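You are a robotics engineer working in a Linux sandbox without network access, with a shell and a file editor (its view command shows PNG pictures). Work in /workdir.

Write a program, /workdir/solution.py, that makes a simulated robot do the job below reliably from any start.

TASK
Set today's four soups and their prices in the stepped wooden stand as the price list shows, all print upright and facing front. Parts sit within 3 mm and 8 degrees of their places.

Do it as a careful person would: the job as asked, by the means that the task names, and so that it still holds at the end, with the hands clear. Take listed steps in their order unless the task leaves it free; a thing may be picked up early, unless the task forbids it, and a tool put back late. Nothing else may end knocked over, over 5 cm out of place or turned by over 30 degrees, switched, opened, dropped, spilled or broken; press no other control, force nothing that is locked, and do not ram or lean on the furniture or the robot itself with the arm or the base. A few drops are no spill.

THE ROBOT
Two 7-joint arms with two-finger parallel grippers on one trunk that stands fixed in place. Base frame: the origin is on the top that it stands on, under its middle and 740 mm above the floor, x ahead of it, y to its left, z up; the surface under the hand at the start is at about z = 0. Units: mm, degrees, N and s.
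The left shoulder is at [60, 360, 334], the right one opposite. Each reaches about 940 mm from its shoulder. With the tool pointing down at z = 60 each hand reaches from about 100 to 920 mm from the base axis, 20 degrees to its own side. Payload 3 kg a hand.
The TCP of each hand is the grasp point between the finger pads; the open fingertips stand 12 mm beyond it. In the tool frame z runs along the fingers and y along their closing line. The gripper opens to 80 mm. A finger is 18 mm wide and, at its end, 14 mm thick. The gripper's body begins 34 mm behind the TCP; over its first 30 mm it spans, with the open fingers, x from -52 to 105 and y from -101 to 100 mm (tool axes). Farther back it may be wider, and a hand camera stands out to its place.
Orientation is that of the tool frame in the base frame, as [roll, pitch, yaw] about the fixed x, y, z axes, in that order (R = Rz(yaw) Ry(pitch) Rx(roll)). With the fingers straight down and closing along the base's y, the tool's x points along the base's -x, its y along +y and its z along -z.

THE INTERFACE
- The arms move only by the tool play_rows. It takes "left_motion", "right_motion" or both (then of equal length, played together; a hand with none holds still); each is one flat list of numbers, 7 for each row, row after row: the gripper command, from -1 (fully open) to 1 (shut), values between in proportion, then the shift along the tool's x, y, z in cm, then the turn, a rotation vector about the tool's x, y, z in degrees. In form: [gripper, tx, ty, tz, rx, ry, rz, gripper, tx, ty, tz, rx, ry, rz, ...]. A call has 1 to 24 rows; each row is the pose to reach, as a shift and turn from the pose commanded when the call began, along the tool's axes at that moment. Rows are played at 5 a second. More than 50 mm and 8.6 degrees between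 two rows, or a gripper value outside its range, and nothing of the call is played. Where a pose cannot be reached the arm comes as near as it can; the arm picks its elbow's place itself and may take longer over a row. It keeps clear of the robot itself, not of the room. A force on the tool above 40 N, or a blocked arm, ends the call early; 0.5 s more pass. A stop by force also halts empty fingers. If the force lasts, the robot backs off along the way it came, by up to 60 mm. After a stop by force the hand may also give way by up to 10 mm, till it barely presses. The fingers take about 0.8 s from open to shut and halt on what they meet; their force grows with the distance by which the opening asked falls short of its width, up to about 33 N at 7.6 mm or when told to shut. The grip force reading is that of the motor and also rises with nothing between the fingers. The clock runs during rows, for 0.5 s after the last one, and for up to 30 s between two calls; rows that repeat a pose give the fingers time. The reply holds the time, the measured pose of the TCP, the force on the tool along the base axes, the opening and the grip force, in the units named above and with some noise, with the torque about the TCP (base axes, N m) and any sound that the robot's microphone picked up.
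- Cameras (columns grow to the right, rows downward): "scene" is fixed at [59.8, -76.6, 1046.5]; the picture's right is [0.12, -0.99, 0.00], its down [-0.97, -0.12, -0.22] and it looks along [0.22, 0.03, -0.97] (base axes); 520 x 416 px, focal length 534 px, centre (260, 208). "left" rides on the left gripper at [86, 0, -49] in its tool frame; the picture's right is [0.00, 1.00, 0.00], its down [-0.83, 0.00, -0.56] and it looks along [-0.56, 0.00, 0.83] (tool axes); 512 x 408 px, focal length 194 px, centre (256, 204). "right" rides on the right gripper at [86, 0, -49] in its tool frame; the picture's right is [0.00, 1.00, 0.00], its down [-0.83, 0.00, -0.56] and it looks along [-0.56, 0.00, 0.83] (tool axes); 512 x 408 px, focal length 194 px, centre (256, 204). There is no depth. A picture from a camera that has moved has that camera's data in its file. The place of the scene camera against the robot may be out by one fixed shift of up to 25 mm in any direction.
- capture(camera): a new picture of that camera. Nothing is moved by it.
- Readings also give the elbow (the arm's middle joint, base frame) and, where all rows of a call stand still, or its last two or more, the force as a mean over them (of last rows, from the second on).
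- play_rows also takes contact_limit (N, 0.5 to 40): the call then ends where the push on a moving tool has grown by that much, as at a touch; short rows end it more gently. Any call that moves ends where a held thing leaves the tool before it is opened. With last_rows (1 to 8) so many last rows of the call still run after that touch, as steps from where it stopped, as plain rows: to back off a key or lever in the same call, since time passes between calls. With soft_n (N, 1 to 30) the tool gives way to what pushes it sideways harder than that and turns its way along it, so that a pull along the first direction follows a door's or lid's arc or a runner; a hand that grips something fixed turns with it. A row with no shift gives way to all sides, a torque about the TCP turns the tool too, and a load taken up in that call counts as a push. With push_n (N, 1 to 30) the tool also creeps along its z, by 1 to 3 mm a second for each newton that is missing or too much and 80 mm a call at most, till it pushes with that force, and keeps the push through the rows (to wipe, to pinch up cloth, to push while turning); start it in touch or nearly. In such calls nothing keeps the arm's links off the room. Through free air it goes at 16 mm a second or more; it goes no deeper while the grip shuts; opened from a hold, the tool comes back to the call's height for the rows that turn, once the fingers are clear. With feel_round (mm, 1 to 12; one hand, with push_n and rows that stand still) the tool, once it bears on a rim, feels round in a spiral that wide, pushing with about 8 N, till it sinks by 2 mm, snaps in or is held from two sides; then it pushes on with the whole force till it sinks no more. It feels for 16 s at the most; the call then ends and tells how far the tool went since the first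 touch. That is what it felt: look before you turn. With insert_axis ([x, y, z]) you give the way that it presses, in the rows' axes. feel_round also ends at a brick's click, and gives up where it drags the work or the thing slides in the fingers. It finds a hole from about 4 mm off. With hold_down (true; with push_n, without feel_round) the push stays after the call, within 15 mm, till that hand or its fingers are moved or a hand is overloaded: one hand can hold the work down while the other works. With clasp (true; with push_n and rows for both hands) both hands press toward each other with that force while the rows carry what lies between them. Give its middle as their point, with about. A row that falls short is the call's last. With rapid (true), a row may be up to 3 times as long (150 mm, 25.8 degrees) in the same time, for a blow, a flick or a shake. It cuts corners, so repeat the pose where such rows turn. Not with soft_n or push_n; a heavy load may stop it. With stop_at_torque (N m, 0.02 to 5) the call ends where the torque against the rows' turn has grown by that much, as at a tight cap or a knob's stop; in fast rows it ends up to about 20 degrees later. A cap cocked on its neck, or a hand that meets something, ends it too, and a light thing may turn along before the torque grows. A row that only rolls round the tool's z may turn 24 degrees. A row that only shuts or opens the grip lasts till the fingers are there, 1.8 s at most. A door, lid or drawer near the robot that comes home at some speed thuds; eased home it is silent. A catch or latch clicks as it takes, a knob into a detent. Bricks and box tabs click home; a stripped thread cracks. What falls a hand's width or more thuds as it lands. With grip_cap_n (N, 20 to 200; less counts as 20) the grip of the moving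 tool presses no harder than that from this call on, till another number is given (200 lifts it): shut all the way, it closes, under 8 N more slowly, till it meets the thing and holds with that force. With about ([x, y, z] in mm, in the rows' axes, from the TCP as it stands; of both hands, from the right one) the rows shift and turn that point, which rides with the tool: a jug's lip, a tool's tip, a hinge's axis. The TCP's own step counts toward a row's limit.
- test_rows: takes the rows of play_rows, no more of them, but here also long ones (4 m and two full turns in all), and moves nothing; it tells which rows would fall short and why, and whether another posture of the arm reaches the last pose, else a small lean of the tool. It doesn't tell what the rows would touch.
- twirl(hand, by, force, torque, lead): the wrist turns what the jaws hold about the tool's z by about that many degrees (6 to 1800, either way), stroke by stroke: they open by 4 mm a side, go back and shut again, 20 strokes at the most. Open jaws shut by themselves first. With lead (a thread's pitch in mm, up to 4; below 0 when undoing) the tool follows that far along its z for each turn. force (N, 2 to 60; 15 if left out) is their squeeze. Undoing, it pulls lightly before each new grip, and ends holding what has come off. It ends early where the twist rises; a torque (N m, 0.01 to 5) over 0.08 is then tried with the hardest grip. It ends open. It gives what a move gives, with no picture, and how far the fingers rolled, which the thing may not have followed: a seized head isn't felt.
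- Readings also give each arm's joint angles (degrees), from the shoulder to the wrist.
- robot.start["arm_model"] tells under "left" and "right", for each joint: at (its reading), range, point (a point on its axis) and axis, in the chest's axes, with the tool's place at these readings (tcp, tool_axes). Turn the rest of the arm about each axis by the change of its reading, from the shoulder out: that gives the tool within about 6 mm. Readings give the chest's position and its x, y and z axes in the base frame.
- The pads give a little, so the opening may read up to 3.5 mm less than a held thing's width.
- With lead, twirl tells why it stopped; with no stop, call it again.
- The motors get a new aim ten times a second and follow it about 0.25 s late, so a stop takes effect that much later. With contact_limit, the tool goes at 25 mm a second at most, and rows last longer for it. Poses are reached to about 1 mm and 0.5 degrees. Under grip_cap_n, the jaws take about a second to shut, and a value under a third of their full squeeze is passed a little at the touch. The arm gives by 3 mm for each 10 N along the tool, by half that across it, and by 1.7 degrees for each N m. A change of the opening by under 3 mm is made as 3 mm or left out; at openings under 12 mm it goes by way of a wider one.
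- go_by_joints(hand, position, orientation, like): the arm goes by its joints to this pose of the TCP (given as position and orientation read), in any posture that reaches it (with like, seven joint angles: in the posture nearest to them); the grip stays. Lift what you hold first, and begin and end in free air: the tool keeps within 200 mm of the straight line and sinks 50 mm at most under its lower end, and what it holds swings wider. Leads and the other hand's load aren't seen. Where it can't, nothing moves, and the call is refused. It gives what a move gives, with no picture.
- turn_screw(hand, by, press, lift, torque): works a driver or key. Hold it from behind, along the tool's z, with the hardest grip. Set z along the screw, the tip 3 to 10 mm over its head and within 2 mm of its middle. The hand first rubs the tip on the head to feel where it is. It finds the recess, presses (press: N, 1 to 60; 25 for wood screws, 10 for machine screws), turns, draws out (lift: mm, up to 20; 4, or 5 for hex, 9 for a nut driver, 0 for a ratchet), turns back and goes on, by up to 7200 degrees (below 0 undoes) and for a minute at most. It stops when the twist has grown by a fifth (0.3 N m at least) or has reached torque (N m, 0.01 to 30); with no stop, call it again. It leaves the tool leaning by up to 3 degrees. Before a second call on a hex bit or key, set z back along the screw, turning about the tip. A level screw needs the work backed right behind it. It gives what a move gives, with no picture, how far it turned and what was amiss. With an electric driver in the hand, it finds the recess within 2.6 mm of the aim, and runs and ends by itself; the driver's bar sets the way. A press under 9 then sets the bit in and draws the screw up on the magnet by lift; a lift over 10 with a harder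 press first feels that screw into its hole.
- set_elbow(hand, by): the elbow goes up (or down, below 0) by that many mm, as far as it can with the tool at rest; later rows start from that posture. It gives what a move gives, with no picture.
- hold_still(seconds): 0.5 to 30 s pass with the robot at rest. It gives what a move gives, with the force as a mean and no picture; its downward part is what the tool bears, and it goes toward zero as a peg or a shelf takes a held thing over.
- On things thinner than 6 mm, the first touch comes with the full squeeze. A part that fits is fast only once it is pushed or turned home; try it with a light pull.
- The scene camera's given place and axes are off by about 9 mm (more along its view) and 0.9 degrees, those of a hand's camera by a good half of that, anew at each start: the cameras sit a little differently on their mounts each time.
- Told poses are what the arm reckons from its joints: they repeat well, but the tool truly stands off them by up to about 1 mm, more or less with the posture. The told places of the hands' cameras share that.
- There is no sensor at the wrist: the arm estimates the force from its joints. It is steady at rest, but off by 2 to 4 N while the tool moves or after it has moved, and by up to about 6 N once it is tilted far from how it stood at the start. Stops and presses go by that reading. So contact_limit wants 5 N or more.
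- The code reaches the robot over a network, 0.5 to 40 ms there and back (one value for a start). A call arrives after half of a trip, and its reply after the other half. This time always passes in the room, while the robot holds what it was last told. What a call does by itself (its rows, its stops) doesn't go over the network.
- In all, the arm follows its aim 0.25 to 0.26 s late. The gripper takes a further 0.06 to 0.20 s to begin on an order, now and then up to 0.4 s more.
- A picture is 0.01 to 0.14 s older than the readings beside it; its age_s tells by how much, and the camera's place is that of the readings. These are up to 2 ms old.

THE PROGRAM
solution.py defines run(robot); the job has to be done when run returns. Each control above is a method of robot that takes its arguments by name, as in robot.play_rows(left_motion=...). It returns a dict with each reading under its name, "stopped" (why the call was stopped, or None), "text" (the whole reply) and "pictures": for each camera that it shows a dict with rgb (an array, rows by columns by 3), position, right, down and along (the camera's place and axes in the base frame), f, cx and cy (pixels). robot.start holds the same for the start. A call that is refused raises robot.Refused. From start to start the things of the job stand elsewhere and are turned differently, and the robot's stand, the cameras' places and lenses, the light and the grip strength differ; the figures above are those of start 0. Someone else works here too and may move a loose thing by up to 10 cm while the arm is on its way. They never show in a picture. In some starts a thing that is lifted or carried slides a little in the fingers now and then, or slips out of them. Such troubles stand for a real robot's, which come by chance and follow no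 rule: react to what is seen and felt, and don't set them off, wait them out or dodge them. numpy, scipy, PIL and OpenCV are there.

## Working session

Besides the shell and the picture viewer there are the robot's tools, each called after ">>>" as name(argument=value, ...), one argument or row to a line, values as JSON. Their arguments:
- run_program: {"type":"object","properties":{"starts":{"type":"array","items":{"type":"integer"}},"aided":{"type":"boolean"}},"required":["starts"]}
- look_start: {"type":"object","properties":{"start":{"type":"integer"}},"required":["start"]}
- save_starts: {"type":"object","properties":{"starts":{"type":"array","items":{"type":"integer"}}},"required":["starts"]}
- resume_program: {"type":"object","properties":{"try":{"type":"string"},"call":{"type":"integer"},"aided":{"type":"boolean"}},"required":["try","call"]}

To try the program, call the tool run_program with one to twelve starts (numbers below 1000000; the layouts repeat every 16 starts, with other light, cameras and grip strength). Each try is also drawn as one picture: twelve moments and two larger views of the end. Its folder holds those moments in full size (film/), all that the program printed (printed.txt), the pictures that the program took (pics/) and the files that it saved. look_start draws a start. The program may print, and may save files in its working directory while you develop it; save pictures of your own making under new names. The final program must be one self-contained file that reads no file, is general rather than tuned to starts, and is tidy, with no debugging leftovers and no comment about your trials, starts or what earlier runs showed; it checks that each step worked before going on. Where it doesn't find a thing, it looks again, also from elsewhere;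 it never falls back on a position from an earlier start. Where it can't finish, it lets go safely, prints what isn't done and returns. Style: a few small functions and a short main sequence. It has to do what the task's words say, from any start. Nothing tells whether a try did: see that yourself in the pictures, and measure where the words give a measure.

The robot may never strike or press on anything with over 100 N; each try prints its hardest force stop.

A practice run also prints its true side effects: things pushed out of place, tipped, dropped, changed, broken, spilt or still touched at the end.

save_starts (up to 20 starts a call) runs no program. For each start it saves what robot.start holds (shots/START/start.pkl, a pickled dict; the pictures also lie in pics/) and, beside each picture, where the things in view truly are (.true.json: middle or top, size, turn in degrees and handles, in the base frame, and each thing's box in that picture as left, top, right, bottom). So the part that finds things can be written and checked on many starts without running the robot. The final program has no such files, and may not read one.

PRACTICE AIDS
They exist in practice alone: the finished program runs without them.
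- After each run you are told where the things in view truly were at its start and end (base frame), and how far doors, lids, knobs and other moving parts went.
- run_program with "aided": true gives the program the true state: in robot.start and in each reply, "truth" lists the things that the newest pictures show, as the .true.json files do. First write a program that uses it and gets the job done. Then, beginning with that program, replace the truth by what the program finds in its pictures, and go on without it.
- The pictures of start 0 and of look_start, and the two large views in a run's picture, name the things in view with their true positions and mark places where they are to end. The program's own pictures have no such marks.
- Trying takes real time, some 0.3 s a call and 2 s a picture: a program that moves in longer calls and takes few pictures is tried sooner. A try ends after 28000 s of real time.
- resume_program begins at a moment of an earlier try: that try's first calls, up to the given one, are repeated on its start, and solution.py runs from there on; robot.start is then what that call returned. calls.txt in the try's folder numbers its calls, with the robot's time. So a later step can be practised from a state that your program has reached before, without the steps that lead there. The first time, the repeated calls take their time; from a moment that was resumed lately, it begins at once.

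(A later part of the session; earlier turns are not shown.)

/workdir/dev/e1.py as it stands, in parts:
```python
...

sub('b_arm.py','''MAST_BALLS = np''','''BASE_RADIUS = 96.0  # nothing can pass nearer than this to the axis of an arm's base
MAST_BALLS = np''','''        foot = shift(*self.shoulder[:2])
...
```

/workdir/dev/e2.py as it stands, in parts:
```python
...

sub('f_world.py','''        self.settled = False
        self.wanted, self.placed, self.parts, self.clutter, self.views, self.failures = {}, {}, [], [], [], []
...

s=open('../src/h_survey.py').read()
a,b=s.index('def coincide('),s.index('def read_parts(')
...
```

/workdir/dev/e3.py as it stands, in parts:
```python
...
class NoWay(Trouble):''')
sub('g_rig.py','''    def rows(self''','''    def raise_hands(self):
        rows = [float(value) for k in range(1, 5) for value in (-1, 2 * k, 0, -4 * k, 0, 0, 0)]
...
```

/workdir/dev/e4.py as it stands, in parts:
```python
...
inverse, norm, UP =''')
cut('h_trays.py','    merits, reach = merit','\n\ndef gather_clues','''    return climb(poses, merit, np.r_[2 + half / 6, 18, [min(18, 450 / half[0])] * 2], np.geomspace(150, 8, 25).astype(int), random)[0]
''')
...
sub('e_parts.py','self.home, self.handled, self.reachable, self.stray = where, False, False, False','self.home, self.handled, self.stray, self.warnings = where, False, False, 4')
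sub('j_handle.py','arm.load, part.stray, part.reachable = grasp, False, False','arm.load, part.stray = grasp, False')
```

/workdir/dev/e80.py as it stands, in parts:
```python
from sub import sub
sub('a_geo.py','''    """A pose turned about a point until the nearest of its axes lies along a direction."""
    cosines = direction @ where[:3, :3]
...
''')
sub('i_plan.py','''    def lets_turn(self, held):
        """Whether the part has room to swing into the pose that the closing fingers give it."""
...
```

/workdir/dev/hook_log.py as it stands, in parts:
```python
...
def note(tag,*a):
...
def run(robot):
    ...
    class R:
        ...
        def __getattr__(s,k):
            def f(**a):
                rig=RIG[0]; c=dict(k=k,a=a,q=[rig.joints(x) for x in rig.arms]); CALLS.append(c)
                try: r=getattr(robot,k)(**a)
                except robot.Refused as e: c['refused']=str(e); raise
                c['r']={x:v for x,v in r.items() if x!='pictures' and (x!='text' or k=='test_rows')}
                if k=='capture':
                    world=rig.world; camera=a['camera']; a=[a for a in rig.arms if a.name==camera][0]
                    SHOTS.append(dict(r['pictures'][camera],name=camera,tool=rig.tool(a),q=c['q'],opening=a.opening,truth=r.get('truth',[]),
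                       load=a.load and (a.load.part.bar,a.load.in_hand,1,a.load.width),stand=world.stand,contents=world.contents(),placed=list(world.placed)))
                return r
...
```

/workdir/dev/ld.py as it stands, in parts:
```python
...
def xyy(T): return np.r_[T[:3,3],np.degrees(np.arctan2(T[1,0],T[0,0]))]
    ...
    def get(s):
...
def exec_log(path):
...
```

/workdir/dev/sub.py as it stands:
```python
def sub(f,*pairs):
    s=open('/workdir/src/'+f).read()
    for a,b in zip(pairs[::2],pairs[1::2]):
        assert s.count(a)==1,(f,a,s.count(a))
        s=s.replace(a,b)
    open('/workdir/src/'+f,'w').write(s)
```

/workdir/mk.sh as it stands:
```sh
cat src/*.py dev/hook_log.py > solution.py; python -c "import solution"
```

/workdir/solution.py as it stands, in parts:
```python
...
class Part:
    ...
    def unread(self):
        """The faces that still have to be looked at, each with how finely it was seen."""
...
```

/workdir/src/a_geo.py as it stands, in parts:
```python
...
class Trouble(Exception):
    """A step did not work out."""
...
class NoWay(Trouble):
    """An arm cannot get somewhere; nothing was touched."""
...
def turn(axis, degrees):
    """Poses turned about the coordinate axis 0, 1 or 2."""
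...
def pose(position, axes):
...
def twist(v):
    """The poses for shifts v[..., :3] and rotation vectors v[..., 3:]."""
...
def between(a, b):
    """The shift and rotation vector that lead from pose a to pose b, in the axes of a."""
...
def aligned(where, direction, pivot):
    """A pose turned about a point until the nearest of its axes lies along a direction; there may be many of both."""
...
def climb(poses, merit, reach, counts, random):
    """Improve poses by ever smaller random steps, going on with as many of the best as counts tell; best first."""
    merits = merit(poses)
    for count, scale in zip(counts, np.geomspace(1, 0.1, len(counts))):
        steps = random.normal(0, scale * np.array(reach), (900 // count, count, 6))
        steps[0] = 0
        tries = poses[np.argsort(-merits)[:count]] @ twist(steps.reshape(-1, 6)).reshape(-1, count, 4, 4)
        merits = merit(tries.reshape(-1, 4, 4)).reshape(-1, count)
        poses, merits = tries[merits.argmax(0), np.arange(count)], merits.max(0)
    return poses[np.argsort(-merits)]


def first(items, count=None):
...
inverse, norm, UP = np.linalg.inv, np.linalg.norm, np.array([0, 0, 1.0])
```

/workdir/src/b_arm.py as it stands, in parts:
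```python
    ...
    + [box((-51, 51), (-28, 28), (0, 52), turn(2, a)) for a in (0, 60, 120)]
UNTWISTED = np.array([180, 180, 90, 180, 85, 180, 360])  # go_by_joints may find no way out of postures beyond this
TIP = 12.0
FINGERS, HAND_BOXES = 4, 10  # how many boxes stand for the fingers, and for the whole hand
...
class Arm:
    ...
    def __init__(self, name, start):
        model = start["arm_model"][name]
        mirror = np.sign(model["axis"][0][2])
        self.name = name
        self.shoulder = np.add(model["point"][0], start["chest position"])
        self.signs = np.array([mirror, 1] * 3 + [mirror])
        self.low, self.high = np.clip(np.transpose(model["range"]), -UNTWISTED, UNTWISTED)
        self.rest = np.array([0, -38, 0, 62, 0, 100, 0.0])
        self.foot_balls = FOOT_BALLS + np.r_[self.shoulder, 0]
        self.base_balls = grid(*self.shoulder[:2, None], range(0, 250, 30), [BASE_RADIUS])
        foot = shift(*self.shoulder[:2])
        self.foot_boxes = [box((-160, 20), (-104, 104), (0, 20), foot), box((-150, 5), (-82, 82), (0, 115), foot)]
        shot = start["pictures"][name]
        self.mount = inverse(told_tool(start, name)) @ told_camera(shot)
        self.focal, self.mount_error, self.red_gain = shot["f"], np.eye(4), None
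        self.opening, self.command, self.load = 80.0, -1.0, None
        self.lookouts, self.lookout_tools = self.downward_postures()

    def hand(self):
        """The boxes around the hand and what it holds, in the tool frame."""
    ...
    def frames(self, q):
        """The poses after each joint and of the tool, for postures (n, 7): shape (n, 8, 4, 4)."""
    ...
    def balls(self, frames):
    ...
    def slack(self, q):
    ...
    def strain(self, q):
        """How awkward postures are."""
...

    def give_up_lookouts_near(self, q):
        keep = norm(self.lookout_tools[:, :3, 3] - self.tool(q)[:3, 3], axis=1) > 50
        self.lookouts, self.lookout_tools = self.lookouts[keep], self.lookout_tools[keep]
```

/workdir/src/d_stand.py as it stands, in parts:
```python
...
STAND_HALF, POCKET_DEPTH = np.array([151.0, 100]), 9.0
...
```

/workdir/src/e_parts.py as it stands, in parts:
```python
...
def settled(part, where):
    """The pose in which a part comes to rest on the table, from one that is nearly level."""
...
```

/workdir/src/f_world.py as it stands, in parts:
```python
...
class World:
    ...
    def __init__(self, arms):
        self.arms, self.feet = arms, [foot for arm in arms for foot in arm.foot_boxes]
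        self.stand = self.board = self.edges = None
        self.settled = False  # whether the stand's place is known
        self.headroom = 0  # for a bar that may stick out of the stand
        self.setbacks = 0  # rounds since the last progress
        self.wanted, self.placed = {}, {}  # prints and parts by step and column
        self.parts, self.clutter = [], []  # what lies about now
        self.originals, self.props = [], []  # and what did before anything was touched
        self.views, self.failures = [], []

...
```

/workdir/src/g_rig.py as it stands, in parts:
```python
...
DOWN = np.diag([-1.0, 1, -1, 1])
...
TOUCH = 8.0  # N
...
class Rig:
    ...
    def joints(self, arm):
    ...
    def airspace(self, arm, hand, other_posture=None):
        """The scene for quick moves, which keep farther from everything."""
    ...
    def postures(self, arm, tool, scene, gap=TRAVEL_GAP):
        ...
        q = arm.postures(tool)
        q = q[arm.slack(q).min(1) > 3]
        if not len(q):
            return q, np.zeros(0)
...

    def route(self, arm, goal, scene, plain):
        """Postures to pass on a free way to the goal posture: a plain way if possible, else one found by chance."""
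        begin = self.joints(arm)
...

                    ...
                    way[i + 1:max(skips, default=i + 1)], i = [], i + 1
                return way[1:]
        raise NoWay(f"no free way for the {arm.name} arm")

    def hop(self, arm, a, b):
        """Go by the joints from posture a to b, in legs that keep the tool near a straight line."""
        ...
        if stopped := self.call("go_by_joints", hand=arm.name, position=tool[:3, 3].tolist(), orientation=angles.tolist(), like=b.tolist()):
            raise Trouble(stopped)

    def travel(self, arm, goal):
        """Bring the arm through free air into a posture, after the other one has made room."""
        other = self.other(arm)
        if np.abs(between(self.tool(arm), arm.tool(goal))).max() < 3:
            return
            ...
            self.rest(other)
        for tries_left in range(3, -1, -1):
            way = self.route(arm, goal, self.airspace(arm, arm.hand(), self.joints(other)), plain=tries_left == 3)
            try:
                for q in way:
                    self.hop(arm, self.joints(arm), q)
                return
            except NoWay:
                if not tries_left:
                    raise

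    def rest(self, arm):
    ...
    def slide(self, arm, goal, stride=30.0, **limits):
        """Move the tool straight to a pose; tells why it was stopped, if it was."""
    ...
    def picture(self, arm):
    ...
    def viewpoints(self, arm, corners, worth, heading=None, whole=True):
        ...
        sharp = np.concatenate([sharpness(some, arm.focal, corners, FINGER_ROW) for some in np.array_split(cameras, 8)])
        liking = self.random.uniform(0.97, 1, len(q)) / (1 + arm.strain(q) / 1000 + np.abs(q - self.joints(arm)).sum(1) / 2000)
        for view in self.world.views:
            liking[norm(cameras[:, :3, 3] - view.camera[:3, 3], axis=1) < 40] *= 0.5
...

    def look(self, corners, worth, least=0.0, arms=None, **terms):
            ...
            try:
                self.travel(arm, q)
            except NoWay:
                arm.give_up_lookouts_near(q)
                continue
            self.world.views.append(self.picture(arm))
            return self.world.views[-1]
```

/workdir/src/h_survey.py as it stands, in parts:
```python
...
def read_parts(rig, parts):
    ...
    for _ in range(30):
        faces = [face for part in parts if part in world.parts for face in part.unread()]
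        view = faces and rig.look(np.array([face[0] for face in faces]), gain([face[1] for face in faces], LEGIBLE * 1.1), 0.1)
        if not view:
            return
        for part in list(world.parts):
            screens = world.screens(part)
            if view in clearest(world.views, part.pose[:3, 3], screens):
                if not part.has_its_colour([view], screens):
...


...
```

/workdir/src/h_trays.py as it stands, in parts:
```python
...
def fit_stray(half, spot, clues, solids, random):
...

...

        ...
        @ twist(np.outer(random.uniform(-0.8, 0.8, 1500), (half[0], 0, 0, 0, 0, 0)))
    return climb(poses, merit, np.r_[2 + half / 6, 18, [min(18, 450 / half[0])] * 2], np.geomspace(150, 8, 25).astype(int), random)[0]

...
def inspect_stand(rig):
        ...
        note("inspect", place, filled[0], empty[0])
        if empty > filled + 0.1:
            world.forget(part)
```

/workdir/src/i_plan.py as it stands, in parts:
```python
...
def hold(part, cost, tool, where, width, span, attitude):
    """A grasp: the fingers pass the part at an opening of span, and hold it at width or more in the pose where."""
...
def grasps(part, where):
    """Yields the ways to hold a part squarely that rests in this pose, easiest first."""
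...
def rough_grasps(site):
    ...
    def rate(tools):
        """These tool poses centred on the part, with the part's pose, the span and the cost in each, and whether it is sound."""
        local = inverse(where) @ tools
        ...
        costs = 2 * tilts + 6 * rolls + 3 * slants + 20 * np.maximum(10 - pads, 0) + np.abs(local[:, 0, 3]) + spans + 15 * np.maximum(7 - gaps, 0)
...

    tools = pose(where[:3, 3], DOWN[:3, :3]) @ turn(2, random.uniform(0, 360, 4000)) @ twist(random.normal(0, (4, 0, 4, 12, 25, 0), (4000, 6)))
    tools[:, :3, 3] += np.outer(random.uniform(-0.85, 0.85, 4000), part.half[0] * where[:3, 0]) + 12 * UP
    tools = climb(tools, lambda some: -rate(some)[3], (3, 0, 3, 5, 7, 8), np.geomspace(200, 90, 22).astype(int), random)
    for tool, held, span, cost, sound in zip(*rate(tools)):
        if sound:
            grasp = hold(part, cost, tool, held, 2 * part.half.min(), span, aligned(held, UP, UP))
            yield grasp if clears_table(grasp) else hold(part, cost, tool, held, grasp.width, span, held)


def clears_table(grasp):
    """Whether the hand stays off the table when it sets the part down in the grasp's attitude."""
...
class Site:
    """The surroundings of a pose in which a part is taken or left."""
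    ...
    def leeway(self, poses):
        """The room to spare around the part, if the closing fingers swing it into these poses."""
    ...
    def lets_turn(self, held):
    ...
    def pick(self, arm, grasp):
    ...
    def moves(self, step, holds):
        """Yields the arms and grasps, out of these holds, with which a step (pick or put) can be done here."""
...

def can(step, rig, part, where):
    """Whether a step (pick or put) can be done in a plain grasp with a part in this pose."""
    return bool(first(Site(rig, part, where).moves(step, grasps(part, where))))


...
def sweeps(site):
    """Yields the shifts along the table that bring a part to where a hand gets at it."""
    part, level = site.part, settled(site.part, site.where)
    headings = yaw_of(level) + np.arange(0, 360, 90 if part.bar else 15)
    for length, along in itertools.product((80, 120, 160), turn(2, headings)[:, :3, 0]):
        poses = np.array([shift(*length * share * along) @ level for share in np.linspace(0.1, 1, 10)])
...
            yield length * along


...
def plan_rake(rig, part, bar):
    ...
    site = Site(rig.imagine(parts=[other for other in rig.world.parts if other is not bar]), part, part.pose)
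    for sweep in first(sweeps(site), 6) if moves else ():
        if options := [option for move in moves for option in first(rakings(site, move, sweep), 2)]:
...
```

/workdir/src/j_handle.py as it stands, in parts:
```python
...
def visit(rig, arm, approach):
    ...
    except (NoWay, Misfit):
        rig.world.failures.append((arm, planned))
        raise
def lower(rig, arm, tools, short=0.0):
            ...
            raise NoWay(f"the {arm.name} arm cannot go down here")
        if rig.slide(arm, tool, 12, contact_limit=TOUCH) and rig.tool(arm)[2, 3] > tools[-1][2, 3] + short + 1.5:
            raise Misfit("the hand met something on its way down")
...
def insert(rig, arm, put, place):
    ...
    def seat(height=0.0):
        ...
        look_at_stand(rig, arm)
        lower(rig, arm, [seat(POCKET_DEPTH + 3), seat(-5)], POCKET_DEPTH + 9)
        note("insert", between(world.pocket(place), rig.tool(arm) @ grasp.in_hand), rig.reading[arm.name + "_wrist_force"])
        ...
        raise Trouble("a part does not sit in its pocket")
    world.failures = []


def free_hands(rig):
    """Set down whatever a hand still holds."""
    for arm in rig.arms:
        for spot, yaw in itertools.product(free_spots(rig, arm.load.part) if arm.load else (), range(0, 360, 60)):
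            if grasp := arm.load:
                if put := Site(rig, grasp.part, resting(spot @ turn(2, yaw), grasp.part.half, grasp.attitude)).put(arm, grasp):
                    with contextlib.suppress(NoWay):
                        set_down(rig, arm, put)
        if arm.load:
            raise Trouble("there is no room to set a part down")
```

```bash
cd /workdir/dev; python - <<'E'
from sub import sub
sub('h_trays.py','if empty > filled + 0.1:','if empty > filled * (0.5 if part.bar else 5) + 0.1:')
sub('j_handle.py','rig.slide(arm, tool, 12, contact_limit=TOUCH) and','rig.slide(arm, tool, 3 if tool is tools[-1] else 12, contact_limit=TOUCH) and',
 'seat(POCKET_DEPTH + 3), seat(-5)]','seat(POCKET_DEPTH + 3), seat(-3)]')
sub('b_arm.py','''UNTWISTED = np.array([180, 180, 90, 180, 85, 180, 360])  # go_by_joints may find no way out of postures beyond this
''','''UNTWISTED = np.array([(-180, -66, -90, -180, -85, -180, -360), (180, 180, 90, 180, 85, 180, 360)])  # limits that suit go_by_joints
''','-UNTWISTED, UNTWISTED)','*UNTWISTED)','''        self.opening, self.command, self.load = 80.0, -1.0, None
''','''        self.opening, self.command, self.load = 80.0, -1.0, None
        self.dead_ends, self.failures = [], []  # postures that it found no way to, and tool poses at which it failed
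''','''    def give_up_lookouts_near(self, q):
        keep = norm(self.lookout_tools[:, :3, 3] - self.tool(q)[:3, 3], axis=1) > 50
        self.lookouts, self.lookout_tools = self.lookouts[keep], self.lookout_tools[keep]
''','''    def may_reach(self, q):
        """Which of these postures are unlike all that it found no way to."""
        return (norm((q[:, None] - np.reshape(self.dead_ends, (-1, 7)))[..., :6], axis=2) > 35).all(1)
''')
sub('f_world.py','self.views, self.failures = [], []','self.views = []')
sub('g_rig.py','''        q = q[arm.slack(q).min(1) > 3]
''','''        q = q[(arm.slack(q).min(1) > 3) & arm.may_reach(q)]
''','''            raise Trouble(stopped)

''','''            raise Trouble(stopped)
        if norm(np.diff(arm.balls(arm.frames([b, self.joints(arm)])), axis=0), axis=2).max() > 45:
            raise NoWay(f"the {arm.name} arm took another posture")

''','''        for tries_left in range(3, -1, -1):
            way = self.route(arm, goal, self.airspace(arm, arm.hand(), self.joints(other)), plain=tries_left == 3)
            try:
                for q in way:
                    self.hop(arm, self.joints(arm), q)
                return
            except NoWay:
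                if not tries_left:
                    raise
''','''        for attempt in range(4):
            way = self.route(arm, goal, self.airspace(arm, arm.hand(), self.joints(other)), plain=not attempt)
            if not way:
                break
            with contextlib.suppress(NoWay):
                for q in way:
                    self.hop(arm, self.joints(arm), q)
                return
        arm.dead_ends.append(goal)
        raise NoWay(f"no free way for the {arm.name} arm")
''','''                return way[1:]
        raise NoWay(f"no free way for the {arm.name} arm")
''','''                return way[1:]
''','''        liking = self.random.uniform(0.97, 1, len(q)) / (1 + arm.strain(q) / 1000 + np.abs(q - self.joints(arm)).sum(1) / 2000)
''','''        liking = self.random.uniform(0.97, 1, len(q)) * arm.may_reach(q)
        liking /= 1 + arm.strain(q) / 1000 + np.abs(q - self.joints(arm)).sum(1) / 2000
''','''            try:
                self.travel(arm, q)
            except NoWay:
                arm.give_up_lookouts_near(q)
                continue
            self.world.views.append(self.picture(arm))
            return self.world.views[-1]
''','''            with contextlib.suppress(NoWay):
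                self.travel(arm, q)
                self.world.views.append(self.picture(arm))
                return self.world.views[-1]
''','a plain way if possible, else one found by chance."""','a plain way if possible, else one found by chance, or None."""')
sub('i_plan.py','''        if not opening or not self.lets_turn(tool @ in_hand) \\
                or any(arm is other and norm(between(tool, failed)) < 10 for other, failed in rig.world.failures):
''','''        if not opening or not self.lets_turn(tool @ in_hand) or any(norm(between(tool, failed)) < 10 for failed in arm.failures):
''','''        return tools, held, spans, costs + 200 * flaws, flaws < 0.4

    tools = pose(where[:3, 3], DOWN[:3, :3]) @ turn(2, random.uniform(0, 360, 4000)) @ twist(random.normal(0, (4, 0, 4, 12, 25, 0), (4000, 6)))
    tools[:, :3, 3] += np.outer(random.uniform(-0.85, 0.85, 4000), part.half[0] * where[:3, 0]) + 12 * UP
    tools = climb(tools, lambda some: -rate(some)[3], (3, 0, 3, 5, 7, 8), np.geomspace(200, 90, 22).astype(int), random)
    for tool, held, span, cost, sound in zip(*rate(tools)):
        if sound:
            grasp = hold(part, cost, tool, held, 2 * part.half.min(), span, aligned(held, UP, UP))
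            yield grasp if clears_table(grasp) else hold(part, cost, tool, held, grasp.width, span, held)
''','''        return tools, held, spans, costs, flaws

    guesses = pose(where[:3, 3], DOWN[:3, :3]) @ turn(2, random.uniform(0, 360, 4000)) \\
        @ twist(random.normal(0, (4, 0, 4, 12, 25, 0), (4000, 6)))
    guesses[:, :3, 3] += np.outer(random.uniform(-0.85, 0.85, 4000), part.half[0] * where[:3, 0]) + 12 * UP
    for weights in ((1, 200), (0, 1)):  # first the easiest grasps, then any that are sound
        tools = climb(guesses, lambda some: -np.dot(weights, rate(some)[3:]), (3, 0, 3, 5, 7, 8), np.geomspace(200, 120, 22), random)
        for tool, held, span, cost, flaw in sorted(zip(*rate(tools)), key=lambda option: option[3]):
            if flaw < 0.4:
                grasp = hold(part, cost, tool, held, 2 * part.half.min(), span, aligned(held, UP, UP))
                yield grasp if clears_table(grasp) else hold(part, cost, tool, held, grasp.width, span, held)
''',"with the part's pose, the span and the cost in each, and whether it is sound.","with the part's pose, the span, the cost and the flaws of each.",
'''def can(step, rig, part, where):
    """Whether a step (pick or put) can be done in a plain grasp with a part in this pose."""
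    return bool(first(Site(rig, part, where).moves(step, grasps(part, where))))
''','''def can(step, rig, part, where):
    """The easiest plain grasp in which a step (pick or put) can be done with a part in this pose; None if there is none."""
    return first(Site(rig, part, where).moves(step, grasps(part, where)))
''','''    """Yields the shifts along the table that bring a part to where a hand gets at it."""
    part, level = site.part, settled(site.part, site.where)
''','''    """The shifts along the table that bring a part to where a hand gets at it, best first."""
    part, level, found = site.part, settled(site.part, site.where), []
''','(80, 120, 160)','(80, 140)','90 if part.bar else 15)','90 if part.bar else 22.5)','''        if site.leeway(poses).min() > 0 and all(can(Site.pick, site.rig, part, where) for where in poses[[6, 9]]):
            yield length * along
''','''        if site.leeway(poses).min() > 0 and all(picks := [can(Site.pick, site.rig, part, where) for where in poses[[6, 9]]]):
            found.append((length + sum(pick.cost for pick in picks), length * along))
    return [sweep for _, sweep in sorted(found, key=lambda option: option[0])]
''','for sweep in first(sweeps(site), 6) if moves else ():','for sweep in sweeps(site)[:8] if moves else ():')
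sub('a_geo.py','zip(counts, np.geomspace','zip(map(int, counts), np.geomspace')
sub('h_trays.py','np.geomspace(150, 8, 25).astype(int)','np.geomspace(150, 8, 25)')
sub('j_handle.py','rig.world.failures.append((arm, planned))','arm.failures.append(planned)','''    world.failures = []
''','''    for arm in rig.arms:
        arm.dead_ends, arm.failures = [], []
''')
s=open('hook_log.py').read()
s=s.replace("                if k=='capture':","                if r.get('stopped') and ('blocked' in r['stopped'] or 'passed its' in r['stopped']): note('STOP',k,r['stopped'][:100],*[r[h+'_position'] for h in('left','right')])\n                if k=='capture':")
open('hook_log.py','w').write(s)
E
cat > t89.py <<'E'
from ld import *
d,rig,w,view=exec_log('/workdir/runs/030_start13')
for st in d['states']:
    if st['kind']=='survey' and 300<st['n']<350: print(st['n'],[xyy(p[1]) for p in st['parts'] if p[0] and p[1][1,3]<0])
for i in range(307,334):
    print(i,[(t['centre'],t['yaw']) for t in d['shots'][i]['truth'] if 'clam' in t['name']][:1],[xyy(c[0])[[0,1,3]].round().tolist() for c in d['shots'][i]['contents'] if c[1][0]>30 and c[0][2,3]<20 and c[0][1,3]<0]) if i%3==0 else 0
E
python t89.py; (python t37.py 7 8 0 1 > o1.txt 2>&1 &  python t37.py 13 11 2 3 > o2.txt 2>&1; wait); cat o1.txt o2.txt | cut -c1-170
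```

```text
325 [array([ 390.06, -315.12,   18.  , -126.57])]
344 [array([ 389.71, -315.09,   18.  , -126.5 ])]
309 [([390.0, -316.0, 18.0], -127.0)] [[390.0, -314.0, -127.0]]
312 [([390.0, -316.0, 18.0], -127.0)] [[390.0, -314.0, -127.0]]
315 [([390.0, -316.0, 18.0], -127.0)] [[390.0, -314.0, -127.0]]
318 [([390.0, -316.0, 18.0], -127.0)] [[390.0, -315.0, -127.0]]
321 [([390.0, -316.0, 18.0], -127.0)] [[390.0, -315.0, -127.0]]
324 [([390.0, -316.0, 18.0], -127.0)] [[390.0, -315.0, -127.0]]
327 [([390.0, -316.0, 18.0], -127.0)] [[390.0, -315.0, -127.0]]
330 [([390.0, -316.0, 18.0], -127.0)] [[393.0, -318.0, -115.0]]
333 [([390.0, -316.0, 18.0], -127.0)] [[393.0, -318.0, -115.0]]
7 30s 18 l282 SWEEP[ 23. 138.][ 0.   0.1 -1. ](31)>R[272 418][495 455] l329>R[ 97 -17][ 320 -350] l86>04 r67>03 l108>02 l240>R[210 442][ 425 -210] r35>00 l236>14 l77>13 r
8 20s 18 r64>02 l212>03 l72>04 l76>00 r72>12 r161>R[ 463 -177][ 390 -245] l48>11 l92>R[ 236 -324][ 285 -385] l98>13 l71>14 r173>10 l47>22 r76>23 l56>24 l299>R[ 53 209][42
0 29s 18 l244>R[  88 -214][ 285 -210] r132>R[461  15][ 425 -560] r456>R[ 112 -454][ 285 -560] l190>04 l161>03 r46>02 r113>00 r46>R[ 493 -247][ 425 -245] l166>14 r45>R[ 51
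1 14s 18 l58>00 l168>04 l165>03 l191>R[ 60 -79][ 215 -140] l54>02 r48>10 l309>R[ 93 -32][ 215 -140] l56>14 r58>13 r101>12 l54>11 r119>20 r27>24 l53>23 r28>22 r250>30 r91>
13 49s 18 l251 SWEEP[-99. -99.][ 0.  -0.1 -1. ](228)>R[211 476][ 425 -350] r98>04 r101>R[454 -14][ 460 -140] r58>03 l92>02 r61>00 r167>14 r112>13 r56>R[438  52][ 460 -140
11 29s 18 r341>R[107 233][390 385] l75>00 l93>02 r76>R[ 272 -537][ 285 -560] r97>03 l54>04 l9>R[420 217][460 350] l34>10 r66>R[ 399 -424][ 425 -490] r34>11 r43>12 l48>13 
2 19s 18 r88>00 l133>04 l145>02 r271>R[ 145 -462][ 390 -560] r108>03 l156>14 l41>10 l49>11 l135>12 r144>13 r149>24 l115>20 l40>R[ 220 -169][ 180 -140] l56>23 r31>22 l168>
3 31s 18 l375>R[175 295][ 425 -385] r145>R[503 156][180 105] l207>00 r48>04 l152>03 r97>02 l405>10 l55>14 l107>13 r51>12 l61>11 r56>20 l253>24 l46>23 l72>22 l22>30 l43>34
```

```bash
cd /workdir/dev; python - <<'E'
from sub import sub
sub('h_survey.py','''        faces = [face for part in parts if part in world.parts for face in part.unread()]
''','''        parts = [part for part in parts if part in world.parts]
        faces = [face for part in parts for face in part.unread()]
''','''        for part in list(world.parts):
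            screens = world.screens(part)
''','''        for part in parts:
            screens = world.screens(part)
''')
E
cd ..; sh mk.sh; cat dev/hook_drop.py >> solution.py; python -c "import solution"
```

```text
(no output)
```

>>> run_program(
  starts=[96,97,98,99,104,107,108,110],
  aided=true,
)

```text
start 96: the program ran to its end; ended at 4377 s after 2145 calls; force stops 0; side effects: none; picture: runs/031_start96/film.png
truly, at the start (base frame, mm): price stand middle [237.0, -7.0, 44.0], turned -177.0 degrees; clam chowder name bar middle [150.0, 207.0, 18.0], turned 81.0 degrees; number two block middle [88.0, -213.0, 18.0], turned -111.0 degrees; number nine block middle [517.0, -345.0, 18.0], turned 124.0 degrees; number nine block middle [358.0, -356.0, 18.0], turned 164.0 degrees; tomato basil name bar middle [294.0, 262.0, 18.0], turned -88.0 degrees; number eight block middle [381.0, -169.0, 18.0], turned -57.0 degrees; number four block middle [327.0, -277.0, 18.0], turned 93.0 degrees; number nine block middle [446.0, -334.0, 18.0], turned -149.0 degrees; tortilla name bar middle [508.0, 236.0, 18.0], turned -30.0 degrees; number one block middle [493.0, -247.0, 18.0], turned -114.0 degrees; number zero block middle [324.0, -160.0, 18.0], turned -66.0 degrees; number four block middle [218.0, -274.0, 18.0], turned -86.0 degrees; number nine block middle [217.0, -232.0, 18.0], turned -82.0 degrees; black bean name bar middle [461.0, 16.0, 18.0], turned -57.0 degrees; number nine block middle [372.0, -313.0, 18.0], turned -168.0 degrees
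truly, at the end (base frame, mm): price stand middle [237.0, -7.0, 44.0], turned -177.0 degrees; clam chowder name bar middle [320.0, -70.0, 91.0], turned -177.0 degrees; number one block middle [210.0, 25.0, 51.0], turned -177.0 degrees; number two block middle [186.0, -77.0, 91.0], turned -177.0 degrees; number nine block middle [111.0, -31.0, 71.0], turned -178.0 degrees; number nine block middle [106.0, 69.0, 31.0], turned -177.0 degrees; tomato basil name bar middle [318.0, -20.0, 71.0], turned -177.0 degrees; number eight block middle [184.0, -27.0, 71.0], turned -177.0 degrees; number four block middle [141.0, -29.0, 71.0], turned -177.0 degrees; number nine block middle [108.0, 19.0, 51.0], turned -177.0 degrees; tortilla name bar middle [315.0, 30.0, 51.0], turned -177.0 degrees; number one block middle [216.0, -75.0, 91.0], turned -178.0 degrees; number zero block middle [181.0, 23.0, 51.0], turned -177.0 degrees; number four block middle [135.0, 71.0, 31.0], turned -177.0 degrees; number nine block middle [142.0, -79.0, 91.0], turned -177.0 degrees; black bean name bar middle [313.0, 80.0, 31.0], turned -177.0 degrees
Looking again: a part did not stay where it was set down
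Looking again: no hand can get at a part or a pocket
Looking again: the fingers did not get a part free
Looking again: no hand can get at a part or a pocket
Looking again: no hand can get at a part or a pocket
Looking again: no hand can get at a part or a pocket
Looking again: staged drop
Looking again: a part slipped out of the fingers
Looking again: staged drop
Looking again: no hand can get at a part or a pocket
Looking again: no hand can get at a part or a pocket
Looking again: no hand can get at a part or a pocket
real 5442 cpu 1467 pics 376

start 97: the program ran to its end; ended at 2092 s after 1211 calls; force stops 0; side effects: none; picture: runs/031_start97/film.png
truly, at the start (base frame, mm): price stand middle [376.0, -99.0, 44.0], turned -77.0 degrees; clam chowder name bar middle [238.0, 344.0, 18.0], turned 114.0 degrees; number one block middle [252.0, -345.0, 18.0], turned -126.0 degrees; number two block middle [578.0, -302.0, 18.0], turned 40.0 degrees; number nine block middle [410.0, -309.0, 18.0], turned 111.0 degrees; number nine block middle [94.0, -31.0, 18.0], turned -82.0 degrees; tomato basil name bar middle [201.0, 99.0, 18.0], turned 103.0 degrees; number eight block middle [506.0, -471.0, 18.0], turned 179.0 degrees; number four block middle [178.0, -80.0, 18.0], turned -150.0 degrees; number nine block middle [208.0, -306.0, 18.0], turned 56.0 degrees; tortilla name bar middle [427.0, 196.0, 18.0], turned 133.0 degrees; number one block middle [386.0, -421.0, 18.0], turned -126.0 degrees; number zero block middle [466.0, -343.0, 18.0], turned -86.0 degrees; number four block middle [437.0, -412.0, 18.0], turned -31.0 degrees; number nine block middle [395.0, -505.0, 18.0], turned 98.0 degrees; black bean name bar middle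 [274.0, 160.0, 18.0], turned -105.0 degrees
truly, at the end (base frame, mm): price stand middle [375.0, -100.0, 44.0], turned -77.0 degrees; clam chowder name bar middle [422.0, -7.0, 91.0], turned -76.0 degrees; number one block middle [446.0, -108.0, 91.0], turned -77.0 degrees; number two block middle [454.0, -138.0, 91.0], turned -77.0 degrees; number nine block middle [470.0, -208.0, 91.0], turned -77.0 degrees; number nine block middle [463.0, -179.0, 91.0], turned -77.0 degrees; tomato basil name bar middle [374.0, -18.0, 71.0], turned -77.0 degrees; number eight block middle [404.0, -149.0, 71.0], turned -77.0 degrees; number four block middle [365.0, -203.0, 51.0], turned -77.0 degrees; number nine block middle [307.0, -172.0, 31.0], turned -77.0 degrees; tortilla name bar middle [325.0, -31.0, 51.0], turned -77.0 degrees; number one block middle [349.0, -131.0, 51.0], turned -76.0 degrees; number zero block middle [355.0, -160.0, 51.0], turned -76.0 degrees; number four block middle [415.0, -191.0, 71.0], turned -77.0 degrees; number nine block middle [372.0, -232.0, 51.0], turned -77.0 degrees; black bean name bar middle [276.0, -42.0, 31.0], turned -76.0 degrees
Looking again: staged drop
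Looking again: staged drop
Looking again: stopped (left hand): the arm was blocked (arm near the robot's body); the commanded pose is now the measured one
real 2740 cpu 527 pics 190

start 98: the program ran to its end; ended at 4430 s after 2471 calls; force stops 0; side effects: none; picture: runs/031_start98/film.png
truly, at the start (base frame, mm): price stand middle [358.0, -42.0, 44.0], turned -91.0 degrees; clam chowder name bar middle [279.0, 304.0, 18.0], turned -96.0 degrees; number one block middle [270.0, -434.0, 18.0], turned 99.0 degrees; number two block middle [173.0, -178.0, 18.0], turned 84.0 degrees; number nine block middle [219.0, -169.0, 18.0], turned -31.0 degrees; number nine block middle [294.0, -502.0, 18.0], turned 148.0 degrees; tomato basil name bar middle [118.0, -31.0, 18.0], turned -179.0 degrees; number eight block middle [85.0, -166.0, 18.0], turned 64.0 degrees; number four block middle [486.0, -533.0, 18.0], turned 113.0 degrees; number nine block middle [145.0, -462.0, 18.0], turned 166.0 degrees; tortilla name bar middle [401.0, 231.0, 18.0], turned -100.0 degrees; number one block middle [387.0, -313.0, 18.0], turned -125.0 degrees; number zero block middle [521.0, -328.0, 18.0], turned 137.0 degrees; number four block middle [151.0, -235.0, 18.0], turned -166.0 degrees; number nine block middle [188.0, -112.0, 18.0], turned 142.0 degrees; black bean name bar middle [161.0, 84.0, 18.0], turned 32.0 degrees
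truly, at the end (base frame, mm): price stand middle [358.0, -42.0, 44.0], turned -91.0 degrees; clam chowder name bar middle [427.0, 36.0, 91.0], turned -91.0 degrees; number one block middle [325.0, -66.0, 51.0], turned -91.0 degrees; number two block middle [424.0, -97.0, 91.0], turned -91.0 degrees; number nine block middle [273.0, -168.0, 31.0], turned -91.0 degrees; number nine block middle [373.0, -170.0, 71.0], turned -91.0 degrees; tomato basil name bar middle [377.0, 37.0, 71.0], turned -91.0 degrees; number eight block middle [374.0, -97.0, 71.0], turned -91.0 degrees; number four block middle [274.0, -139.0, 31.0], turned -91.0 degrees; number nine block middle [424.0, -141.0, 91.0], turned -90.0 degrees; tortilla name bar middle [327.0, 37.0, 51.0], turned -91.0 degrees; number one block middle [425.0, -68.0, 91.0], turned -91.0 degrees; number zero block middle [325.0, -97.0, 51.0], turned -91.0 degrees; number four block middle [373.0, -140.0, 71.0], turned -91.0 degrees; number nine block middle [423.0, -171.0, 91.0], turned -91.0 degrees; black bean name bar middle [276.0, 39.0, 31.0], turned -91.0 degrees
Looking again: staged drop
Looking again: the stand has been moved
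Looking again: staged drop
Looking again: the stand has been moved
Looking again: the stand has been moved
Looking again: the stand has been moved
Looking again: the stand has been moved
Looking again: the stand has been moved
Looking again: the stand was not seen clearly
real 5218 cpu 1063 pics 378

start 99: the program ran to its end; ended at 2843 s after 1584 calls; force stops 0; side effects: none; picture: runs/031_start99/film.png
truly, at the start (base frame, mm): price stand middle [359.0, 139.0, 44.0], turned -95.0 degrees; clam chowder name bar middle [380.0, 501.0, 18.0], turned 4.0 degrees; number one block middle [204.0, -226.0, 18.0], turned 32.0 degrees; number two block middle [249.0, -190.0, 18.0], turned -166.0 degrees; number nine block middle [168.0, -42.0, 18.0], turned 43.0 degrees; tomato basil name bar middle [176.0, 294.0, 18.0], turned -108.0 degrees; number four block middle [273.0, -340.0, 18.0], turned -30.0 degrees; number nine block middle [203.0, 2.0, 18.0], turned 55.0 degrees; tortilla name bar middle [459.0, 424.0, 18.0], turned 0.0 degrees; number one block middle [400.0, -240.0, 18.0], turned -140.0 degrees; number zero block middle [391.0, -180.0, 18.0], turned -176.0 degrees; number four block middle [431.0, -79.0, 18.0], turned 127.0 degrees; number nine block middle [527.0, -274.0, 18.0], turned 37.0 degrees; black bean name bar middle [258.0, 416.0, 18.0], turned -108.0 degrees; number nine block middle [177.0, -157.0, 18.0], turned 84.0 degrees; number four block middle [504.0, 156.0, 18.0], turned -36.0 degrees
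truly, at the end (base frame, mm): price stand middle [359.0, 139.0, 44.0], turned -95.0 degrees; clam chowder name bar middle [433.0, 213.0, 91.0], turned -95.0 degrees; number one block middle [423.0, 108.0, 91.0], turned -95.0 degrees; number two block middle [421.0, 79.0, 91.0], turned -95.0 degrees; number nine block middle [272.0, 91.0, 31.0], turned -95.0 degrees; number nine block middle [365.0, 11.0, 71.0], turned -95.0 degrees; tomato basil name bar middle [383.0, 216.0, 71.0], turned -95.0 degrees; number eight block middle [371.0, 83.0, 71.0], turned -95.0 degrees; number four block middle [318.0, 45.0, 51.0], turned -95.0 degrees; number nine block middle [418.0, 36.0, 91.0], turned -95.0 degrees; tortilla name bar middle [333.0, 221.0, 51.0], turned -95.0 degrees; number one block middle [324.0, 117.0, 51.0], turned -95.0 degrees; number zero block middle [321.0, 87.0, 51.0], turned -95.0 degrees; number four block middle [268.0, 49.0, 31.0], turned -95.0 degrees; number nine block middle [266.0, 19.0, 31.0], turned -95.0 degrees; black bean name bar middle [283.0, 226.0, 31.0], turned -95.0 degrees
Looking again: staged drop
Looking again: staged drop
Looking again: the fingers did not get a part free
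Looking again: a part did not stay where it was set down
Looking again: a part did not stay where it was set down
real 3524 cpu 643 pics 239

start 104: the program did not end by itself; ended at 19793 s after 11755 calls; force stops 1, the hardest at 40 N; side effects: none; picture: runs/031_start104/film.png
truly, at the start (base frame, mm): price stand middle [367.0, 30.0, 44.0], turned -93.0 degrees; clam chowder name bar middle [409.0, 291.0, 18.0], turned -70.0 degrees; number one block middle [139.0, 97.0, 18.0], turned -162.0 degrees; number two block middle [409.0, -325.0, 18.0], turned -72.0 degrees; number nine block middle [366.0, -445.0, 18.0], turned 88.0 degrees; number nine block middle [367.0, -220.0, 18.0], turned -106.0 degrees; tomato basil name bar middle [506.0, 421.0, 18.0], turned -159.0 degrees; number eight block middle [109.0, -46.0, 18.0], turned -80.0 degrees; number four block middle [221.0, -218.0, 18.0], turned 12.0 degrees; number nine block middle [202.0, 44.0, 18.0], turned -3.0 degrees; tortilla name bar middle [53.0, 209.0, 18.0], turned -146.0 degrees; number one block middle [222.0, -121.0, 18.0], turned -45.0 degrees; number zero block middle [464.0, -177.0, 18.0], turned -103.0 degrees; number four block middle [237.0, -324.0, 18.0], turned -75.0 degrees; number nine block middle [409.0, -397.0, 18.0], turned 166.0 degrees; black bean name bar middle [192.0, 240.0, 18.0], turned 88.0 degrees
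truly, at the end (base frame, mm): price stand middle [366.0, 31.0, 44.0], turned -93.0 degrees; clam chowder name bar middle [409.0, 291.0, 18.0], turned -70.0 degrees; number one block middle [139.0, 97.0, 18.0], turned -162.0 degrees; number two block middle [409.0, -325.0, 18.0], turned -72.0 degrees; number nine block middle [319.0, -451.0, 18.0], turned -174.0 degrees; number nine block middle [367.0, -220.0, 18.0], turned -106.0 degrees; tomato basil name bar middle [506.0, 421.0, 18.0], turned -159.0 degrees; number eight block middle [179.0, 0.0, 18.0], turned -32.0 degrees; number four block middle [377.0, -69.0, 71.0], turned -93.0 degrees; number nine block middle [280.0, -20.0, 31.0], turned -93.0 degrees; tortilla name bar middle [338.0, 112.0, 51.0], turned -93.0 degrees; number one block middle [332.0, 7.0, 51.0], turned -93.0 degrees; number zero block middle [329.0, -22.0, 51.0], turned -93.0 degrees; number four block middle [327.0, -65.0, 51.0], turned -94.0 degrees; number nine block middle [276.0, -93.0, 31.0], turned -93.0 degrees; black bean name bar middle [288.0, 114.0, 31.0], turned -93.0 degrees
Looking again: a part did not stay where it was set down
Looking again: the stand has been moved
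Looking again: staged drop
Looking again: a part did not stay where it was set down
Looking again: a part did not stay where it was set down
Looking again: a part did not stay where it was set down
Looking again: a part did not stay where it was set down
Looking again: a part did not stay where it was set down
Looking again: a part did not stay where it was set down
Looking again: a part did not stay where it was set down
Looking again: a part did not stay where it was set down
Looking again: a part did not stay where it was set down
Looking again: staged drop
Looking again: a part did not stay where it was set down
Looking again: the stand has been moved
Looking again: a part did not stay where it was set down
Looking again: a part did not stay where it was set down
Looking again: a part did not stay where it was set down
Looking again: a part did not stay where it was set down
Looking again: a part did not stay where it was set down
Looking again: a part did not stay where it was set down
Looking again: a part did not stay where it was set down
Looking again: a part did not stay where it was set down
Not done: step 3 pocket 1, step 3 pocket 3, step 3 pocket 5, step 4 pocket 1, step 4 pocket 2, step 4 pocket 3, step 4 pocket 4, step 4 pocket 5
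real 20157 cpu 2981 pics 1501

start 107: the program ran to its end; ended at 5299 s after 2288 calls; force stops 1, the hardest at 40 N; side effects: pb name is still touched; picture: runs/031_start107/film.png
truly, at the start (base frame, mm): price stand middle [309.0, 4.0, 44.0], turned 5.0 degrees; clam chowder name bar middle [420.0, 217.0, 18.0], turned -81.0 degrees; number one block middle [443.0, -152.0, 18.0], turned 83.0 degrees; number two block middle [273.0, -535.0, 18.0], turned -15.0 degrees; number nine block middle [414.0, -380.0, 18.0], turned -91.0 degrees; number nine block middle [506.0, -191.0, 18.0], turned -141.0 degrees; tomato basil name bar middle [107.0, 234.0, 18.0], turned -160.0 degrees; number eight block middle [400.0, -423.0, 18.0], turned -70.0 degrees; number four block middle [337.0, -251.0, 18.0], turned -162.0 degrees; number nine block middle [438.0, -331.0, 18.0], turned 73.0 degrees; tortilla name bar middle [215.0, 292.0, 18.0], turned 83.0 degrees; number one block middle [327.0, -158.0, 18.0], turned 140.0 degrees; number zero block middle [263.0, -246.0, 18.0], turned 92.0 degrees; number four block middle [383.0, -278.0, 18.0], turned -108.0 degrees; number nine block middle [210.0, -212.0, 18.0], turned -30.0 degrees; black bean name bar middle [298.0, 256.0, 18.0], turned -84.0 degrees
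truly, at the end (base frame, mm): price stand middle [309.0, 4.0, 44.0], turned 5.0 degrees; clam chowder name bar middle [420.0, 217.0, 18.0], turned -81.0 degrees; number one block middle [443.0, -152.0, 18.0], turned 83.0 degrees; number two block middle [273.0, -535.0, 18.0], turned -15.0 degrees; number nine block middle [414.0, -380.0, 18.0], turned -91.0 degrees; number nine block middle [506.0, -191.0, 18.0], turned -141.0 degrees; tomato basil name bar middle [93.0, 240.0, 18.0], turned 159.0 degrees; number eight block middle [400.0, -423.0, 18.0], turned -70.0 degrees; number four block middle [413.0, -69.0, 31.0], turned 5.0 degrees; number nine block middle [448.0, -296.0, 12.0], turned -79.0 degrees; tortilla name bar middle [215.0, 292.0, 18.0], turned 83.0 degrees; number one block middle [327.0, -158.0, 18.0], turned 140.0 degrees; number zero block middle [263.0, -246.0, 18.0], turned 92.0 degrees; number four block middle [426.0, -246.0, 18.0], turned -168.0 degrees; number nine block middle [210.0, -212.0, 18.0], turned -30.0 degrees; black bean name bar middle [237.0, -86.0, 31.0], turned 5.0 degrees
Looking again: the fingers did not get a part free
Looking again: the fingers did not get a part free
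Looking again: the fingers did not get a part free
Looking again: the fingers did not get a part free
Looking again: the fingers did not get a part free
Looking again: the fingers did not get a part free
Looking again: the fingers did not get a part free
Looking again: the fingers did not get a part free
Looking again: a part slipped out of the fingers
Looking again: the fingers did not get a part free
Looking again: the fingers did not get a part free
Looking again: the fingers did not get a part free
Looking again: the fingers did not get a part free
Looking again: the fingers did not get a part free
Looking again: the fingers did not get a part free
Looking again: the fingers did not get a part free
Looking again: the fingers did not get a part free
Looking again: the fingers did not get a part free
Looking again: the fingers did not get a part free
Looking again: the fingers did not get a part free
Looking again: the fingers did not get a part free
Looking again: the fingers did not get a part free
Looking again: the fingers did not get a part free
Not done: step 1 pocket 5, step 2 pocket 1, step 2 pocket 2, step 2 pocket 3, step 2 pocket 4, step 2 pocket 5, step 3 pocket 1, step 3 pocket 3, step 3 pocket 4, step 3 pocket 5, step 4 pocket 1, step 4 pocket 2, step 4 pocket 3, step 4 pocket 4, step 4 pocket 5
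real 7137 cpu 1863 pics 439

start 108: the program ran to its end; ended at 25201 s after 15604 calls; force stops 0; side effects: none; picture: runs/031_start108/film.png
truly, at the start (base frame, mm): price stand middle [341.0, 69.0, 44.0], turned -89.0 degrees; clam chowder name bar middle [480.0, 181.0, 18.0], turned -85.0 degrees; number one block middle [440.0, -252.0, 18.0], turned 155.0 degrees; number two block middle [68.0, -125.0, 18.0], turned 22.0 degrees; number nine block middle [401.0, -412.0, 18.0], turned -12.0 degrees; number nine block middle [374.0, -277.0, 18.0], turned -179.0 degrees; tomato basil name bar middle [138.0, 210.0, 18.0], turned 112.0 degrees; number eight block middle [287.0, -367.0, 18.0], turned -14.0 degrees; number four block middle [80.0, -25.0, 18.0], turned -43.0 degrees; number nine block middle [479.0, -80.0, 18.0], turned 92.0 degrees; tortilla name bar middle [565.0, 340.0, 18.0], turned -77.0 degrees; number one block middle [158.0, 70.0, 18.0], turned -179.0 degrees; number zero block middle [282.0, -160.0, 18.0], turned 113.0 degrees; number four block middle [137.0, -237.0, 18.0], turned 99.0 degrees; number nine block middle [407.0, -188.0, 18.0], turned 168.0 degrees; black bean name bar middle [224.0, 355.0, 18.0], turned -12.0 degrees
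truly, at the end (base frame, mm): 
Looking again: staged drop
Looking again: the stand has been moved
Looking again: the stand has been moved
Looking again: staged drop
Not done: step 3 pocket 1, step 3 pocket 4, step 3 pocket 5, step 4 pocket 1, step 4 pocket 2, step 4 pocket 3, step 4 pocket 4, step 4 pocket 5
real 27060 cpu 3042 pics 2026

start 110: the program ran to its end; ended at 3350 s after 1855 calls; force stops 0; side effects: none; picture: runs/031_start110/film.png
truly, at the start (base frame, mm): price stand middle [315.0, -63.0, 44.0], turned -89.0 degrees; clam chowder name bar middle [83.0, 161.0, 18.0], turned -1.0 degrees; number one block middle [130.0, -453.0, 18.0], turned -107.0 degrees; number two block middle [370.0, -545.0, 18.0], turned 104.0 degrees; number nine block middle [461.0, -177.0, 18.0], turned 23.0 degrees; number nine block middle [450.0, 98.0, 18.0], turned 157.0 degrees; number eight block middle [494.0, -310.0, 18.0], turned -121.0 degrees; number four block middle [488.0, 51.0, 18.0], turned 13.0 degrees; tortilla name bar middle [510.0, 220.0, 18.0], turned -4.0 degrees; number one block middle [300.0, -531.0, 18.0], turned -175.0 degrees; number zero block middle [405.0, -353.0, 18.0], turned -136.0 degrees; number four block middle [241.0, -331.0, 18.0], turned -12.0 degrees; number nine block middle [479.0, -228.0, 18.0], turned -125.0 degrees; black bean name bar middle [244.0, 146.0, 18.0], turned -175.0 degrees; number nine block middle [322.0, -272.0, 18.0], turned -107.0 degrees; number four block middle [209.0, -260.0, 18.0], turned 151.0 degrees
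truly, at the end (base frame, mm): price stand middle [315.0, -63.0, 44.0], turned -89.0 degrees; clam chowder name bar middle [380.0, 18.0, 91.0], turned -88.0 degrees; number one block middle [282.0, -88.0, 51.0], turned -89.0 degrees; number two block middle [384.0, -116.0, 91.0], turned -89.0 degrees; number nine block middle [235.0, -193.0, 31.0], turned -89.0 degrees; number nine block middle [385.0, -189.0, 91.0], turned -88.0 degrees; tomato basil name bar middle [330.0, 16.0, 71.0], turned -89.0 degrees; number eight block middle [333.0, -117.0, 71.0], turned -89.0 degrees; number four block middle [335.0, -160.0, 71.0], turned -89.0 degrees; number nine block middle [233.0, -120.0, 31.0], turned -88.0 degrees; tortilla name bar middle [280.0, 15.0, 51.0], turned -89.0 degrees; number one block middle [383.0, -86.0, 91.0], turned -89.0 degrees; number zero block middle [283.0, -118.0, 51.0], turned -89.0 degrees; number four block middle [284.0, -161.0, 51.0], turned -88.0 degrees; number nine block middle [385.0, -159.0, 91.0], turned -88.0 degrees; black bean name bar middle [229.0, 14.0, 31.0], turned -88.0 degrees
Looking again: a part did not stay where it was set down
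Looking again: a part slipped out of the fingers
Looking again: staged drop
Looking again: the fingers did not get a part free
Looking again: a part slipped out of the fingers
Looking again: the fingers did not get a part free
Looking again: the hand met something on its way down
Looking again: the hand met something on its way down
Looking again: the hand met something on its way down
Looking again: the hand met something on its way down
Looking again: the hand met something on its way down
Looking again: a part slipped out of the fingers
Looking again: staged drop
real 3977 cpu 767 pics 281
```

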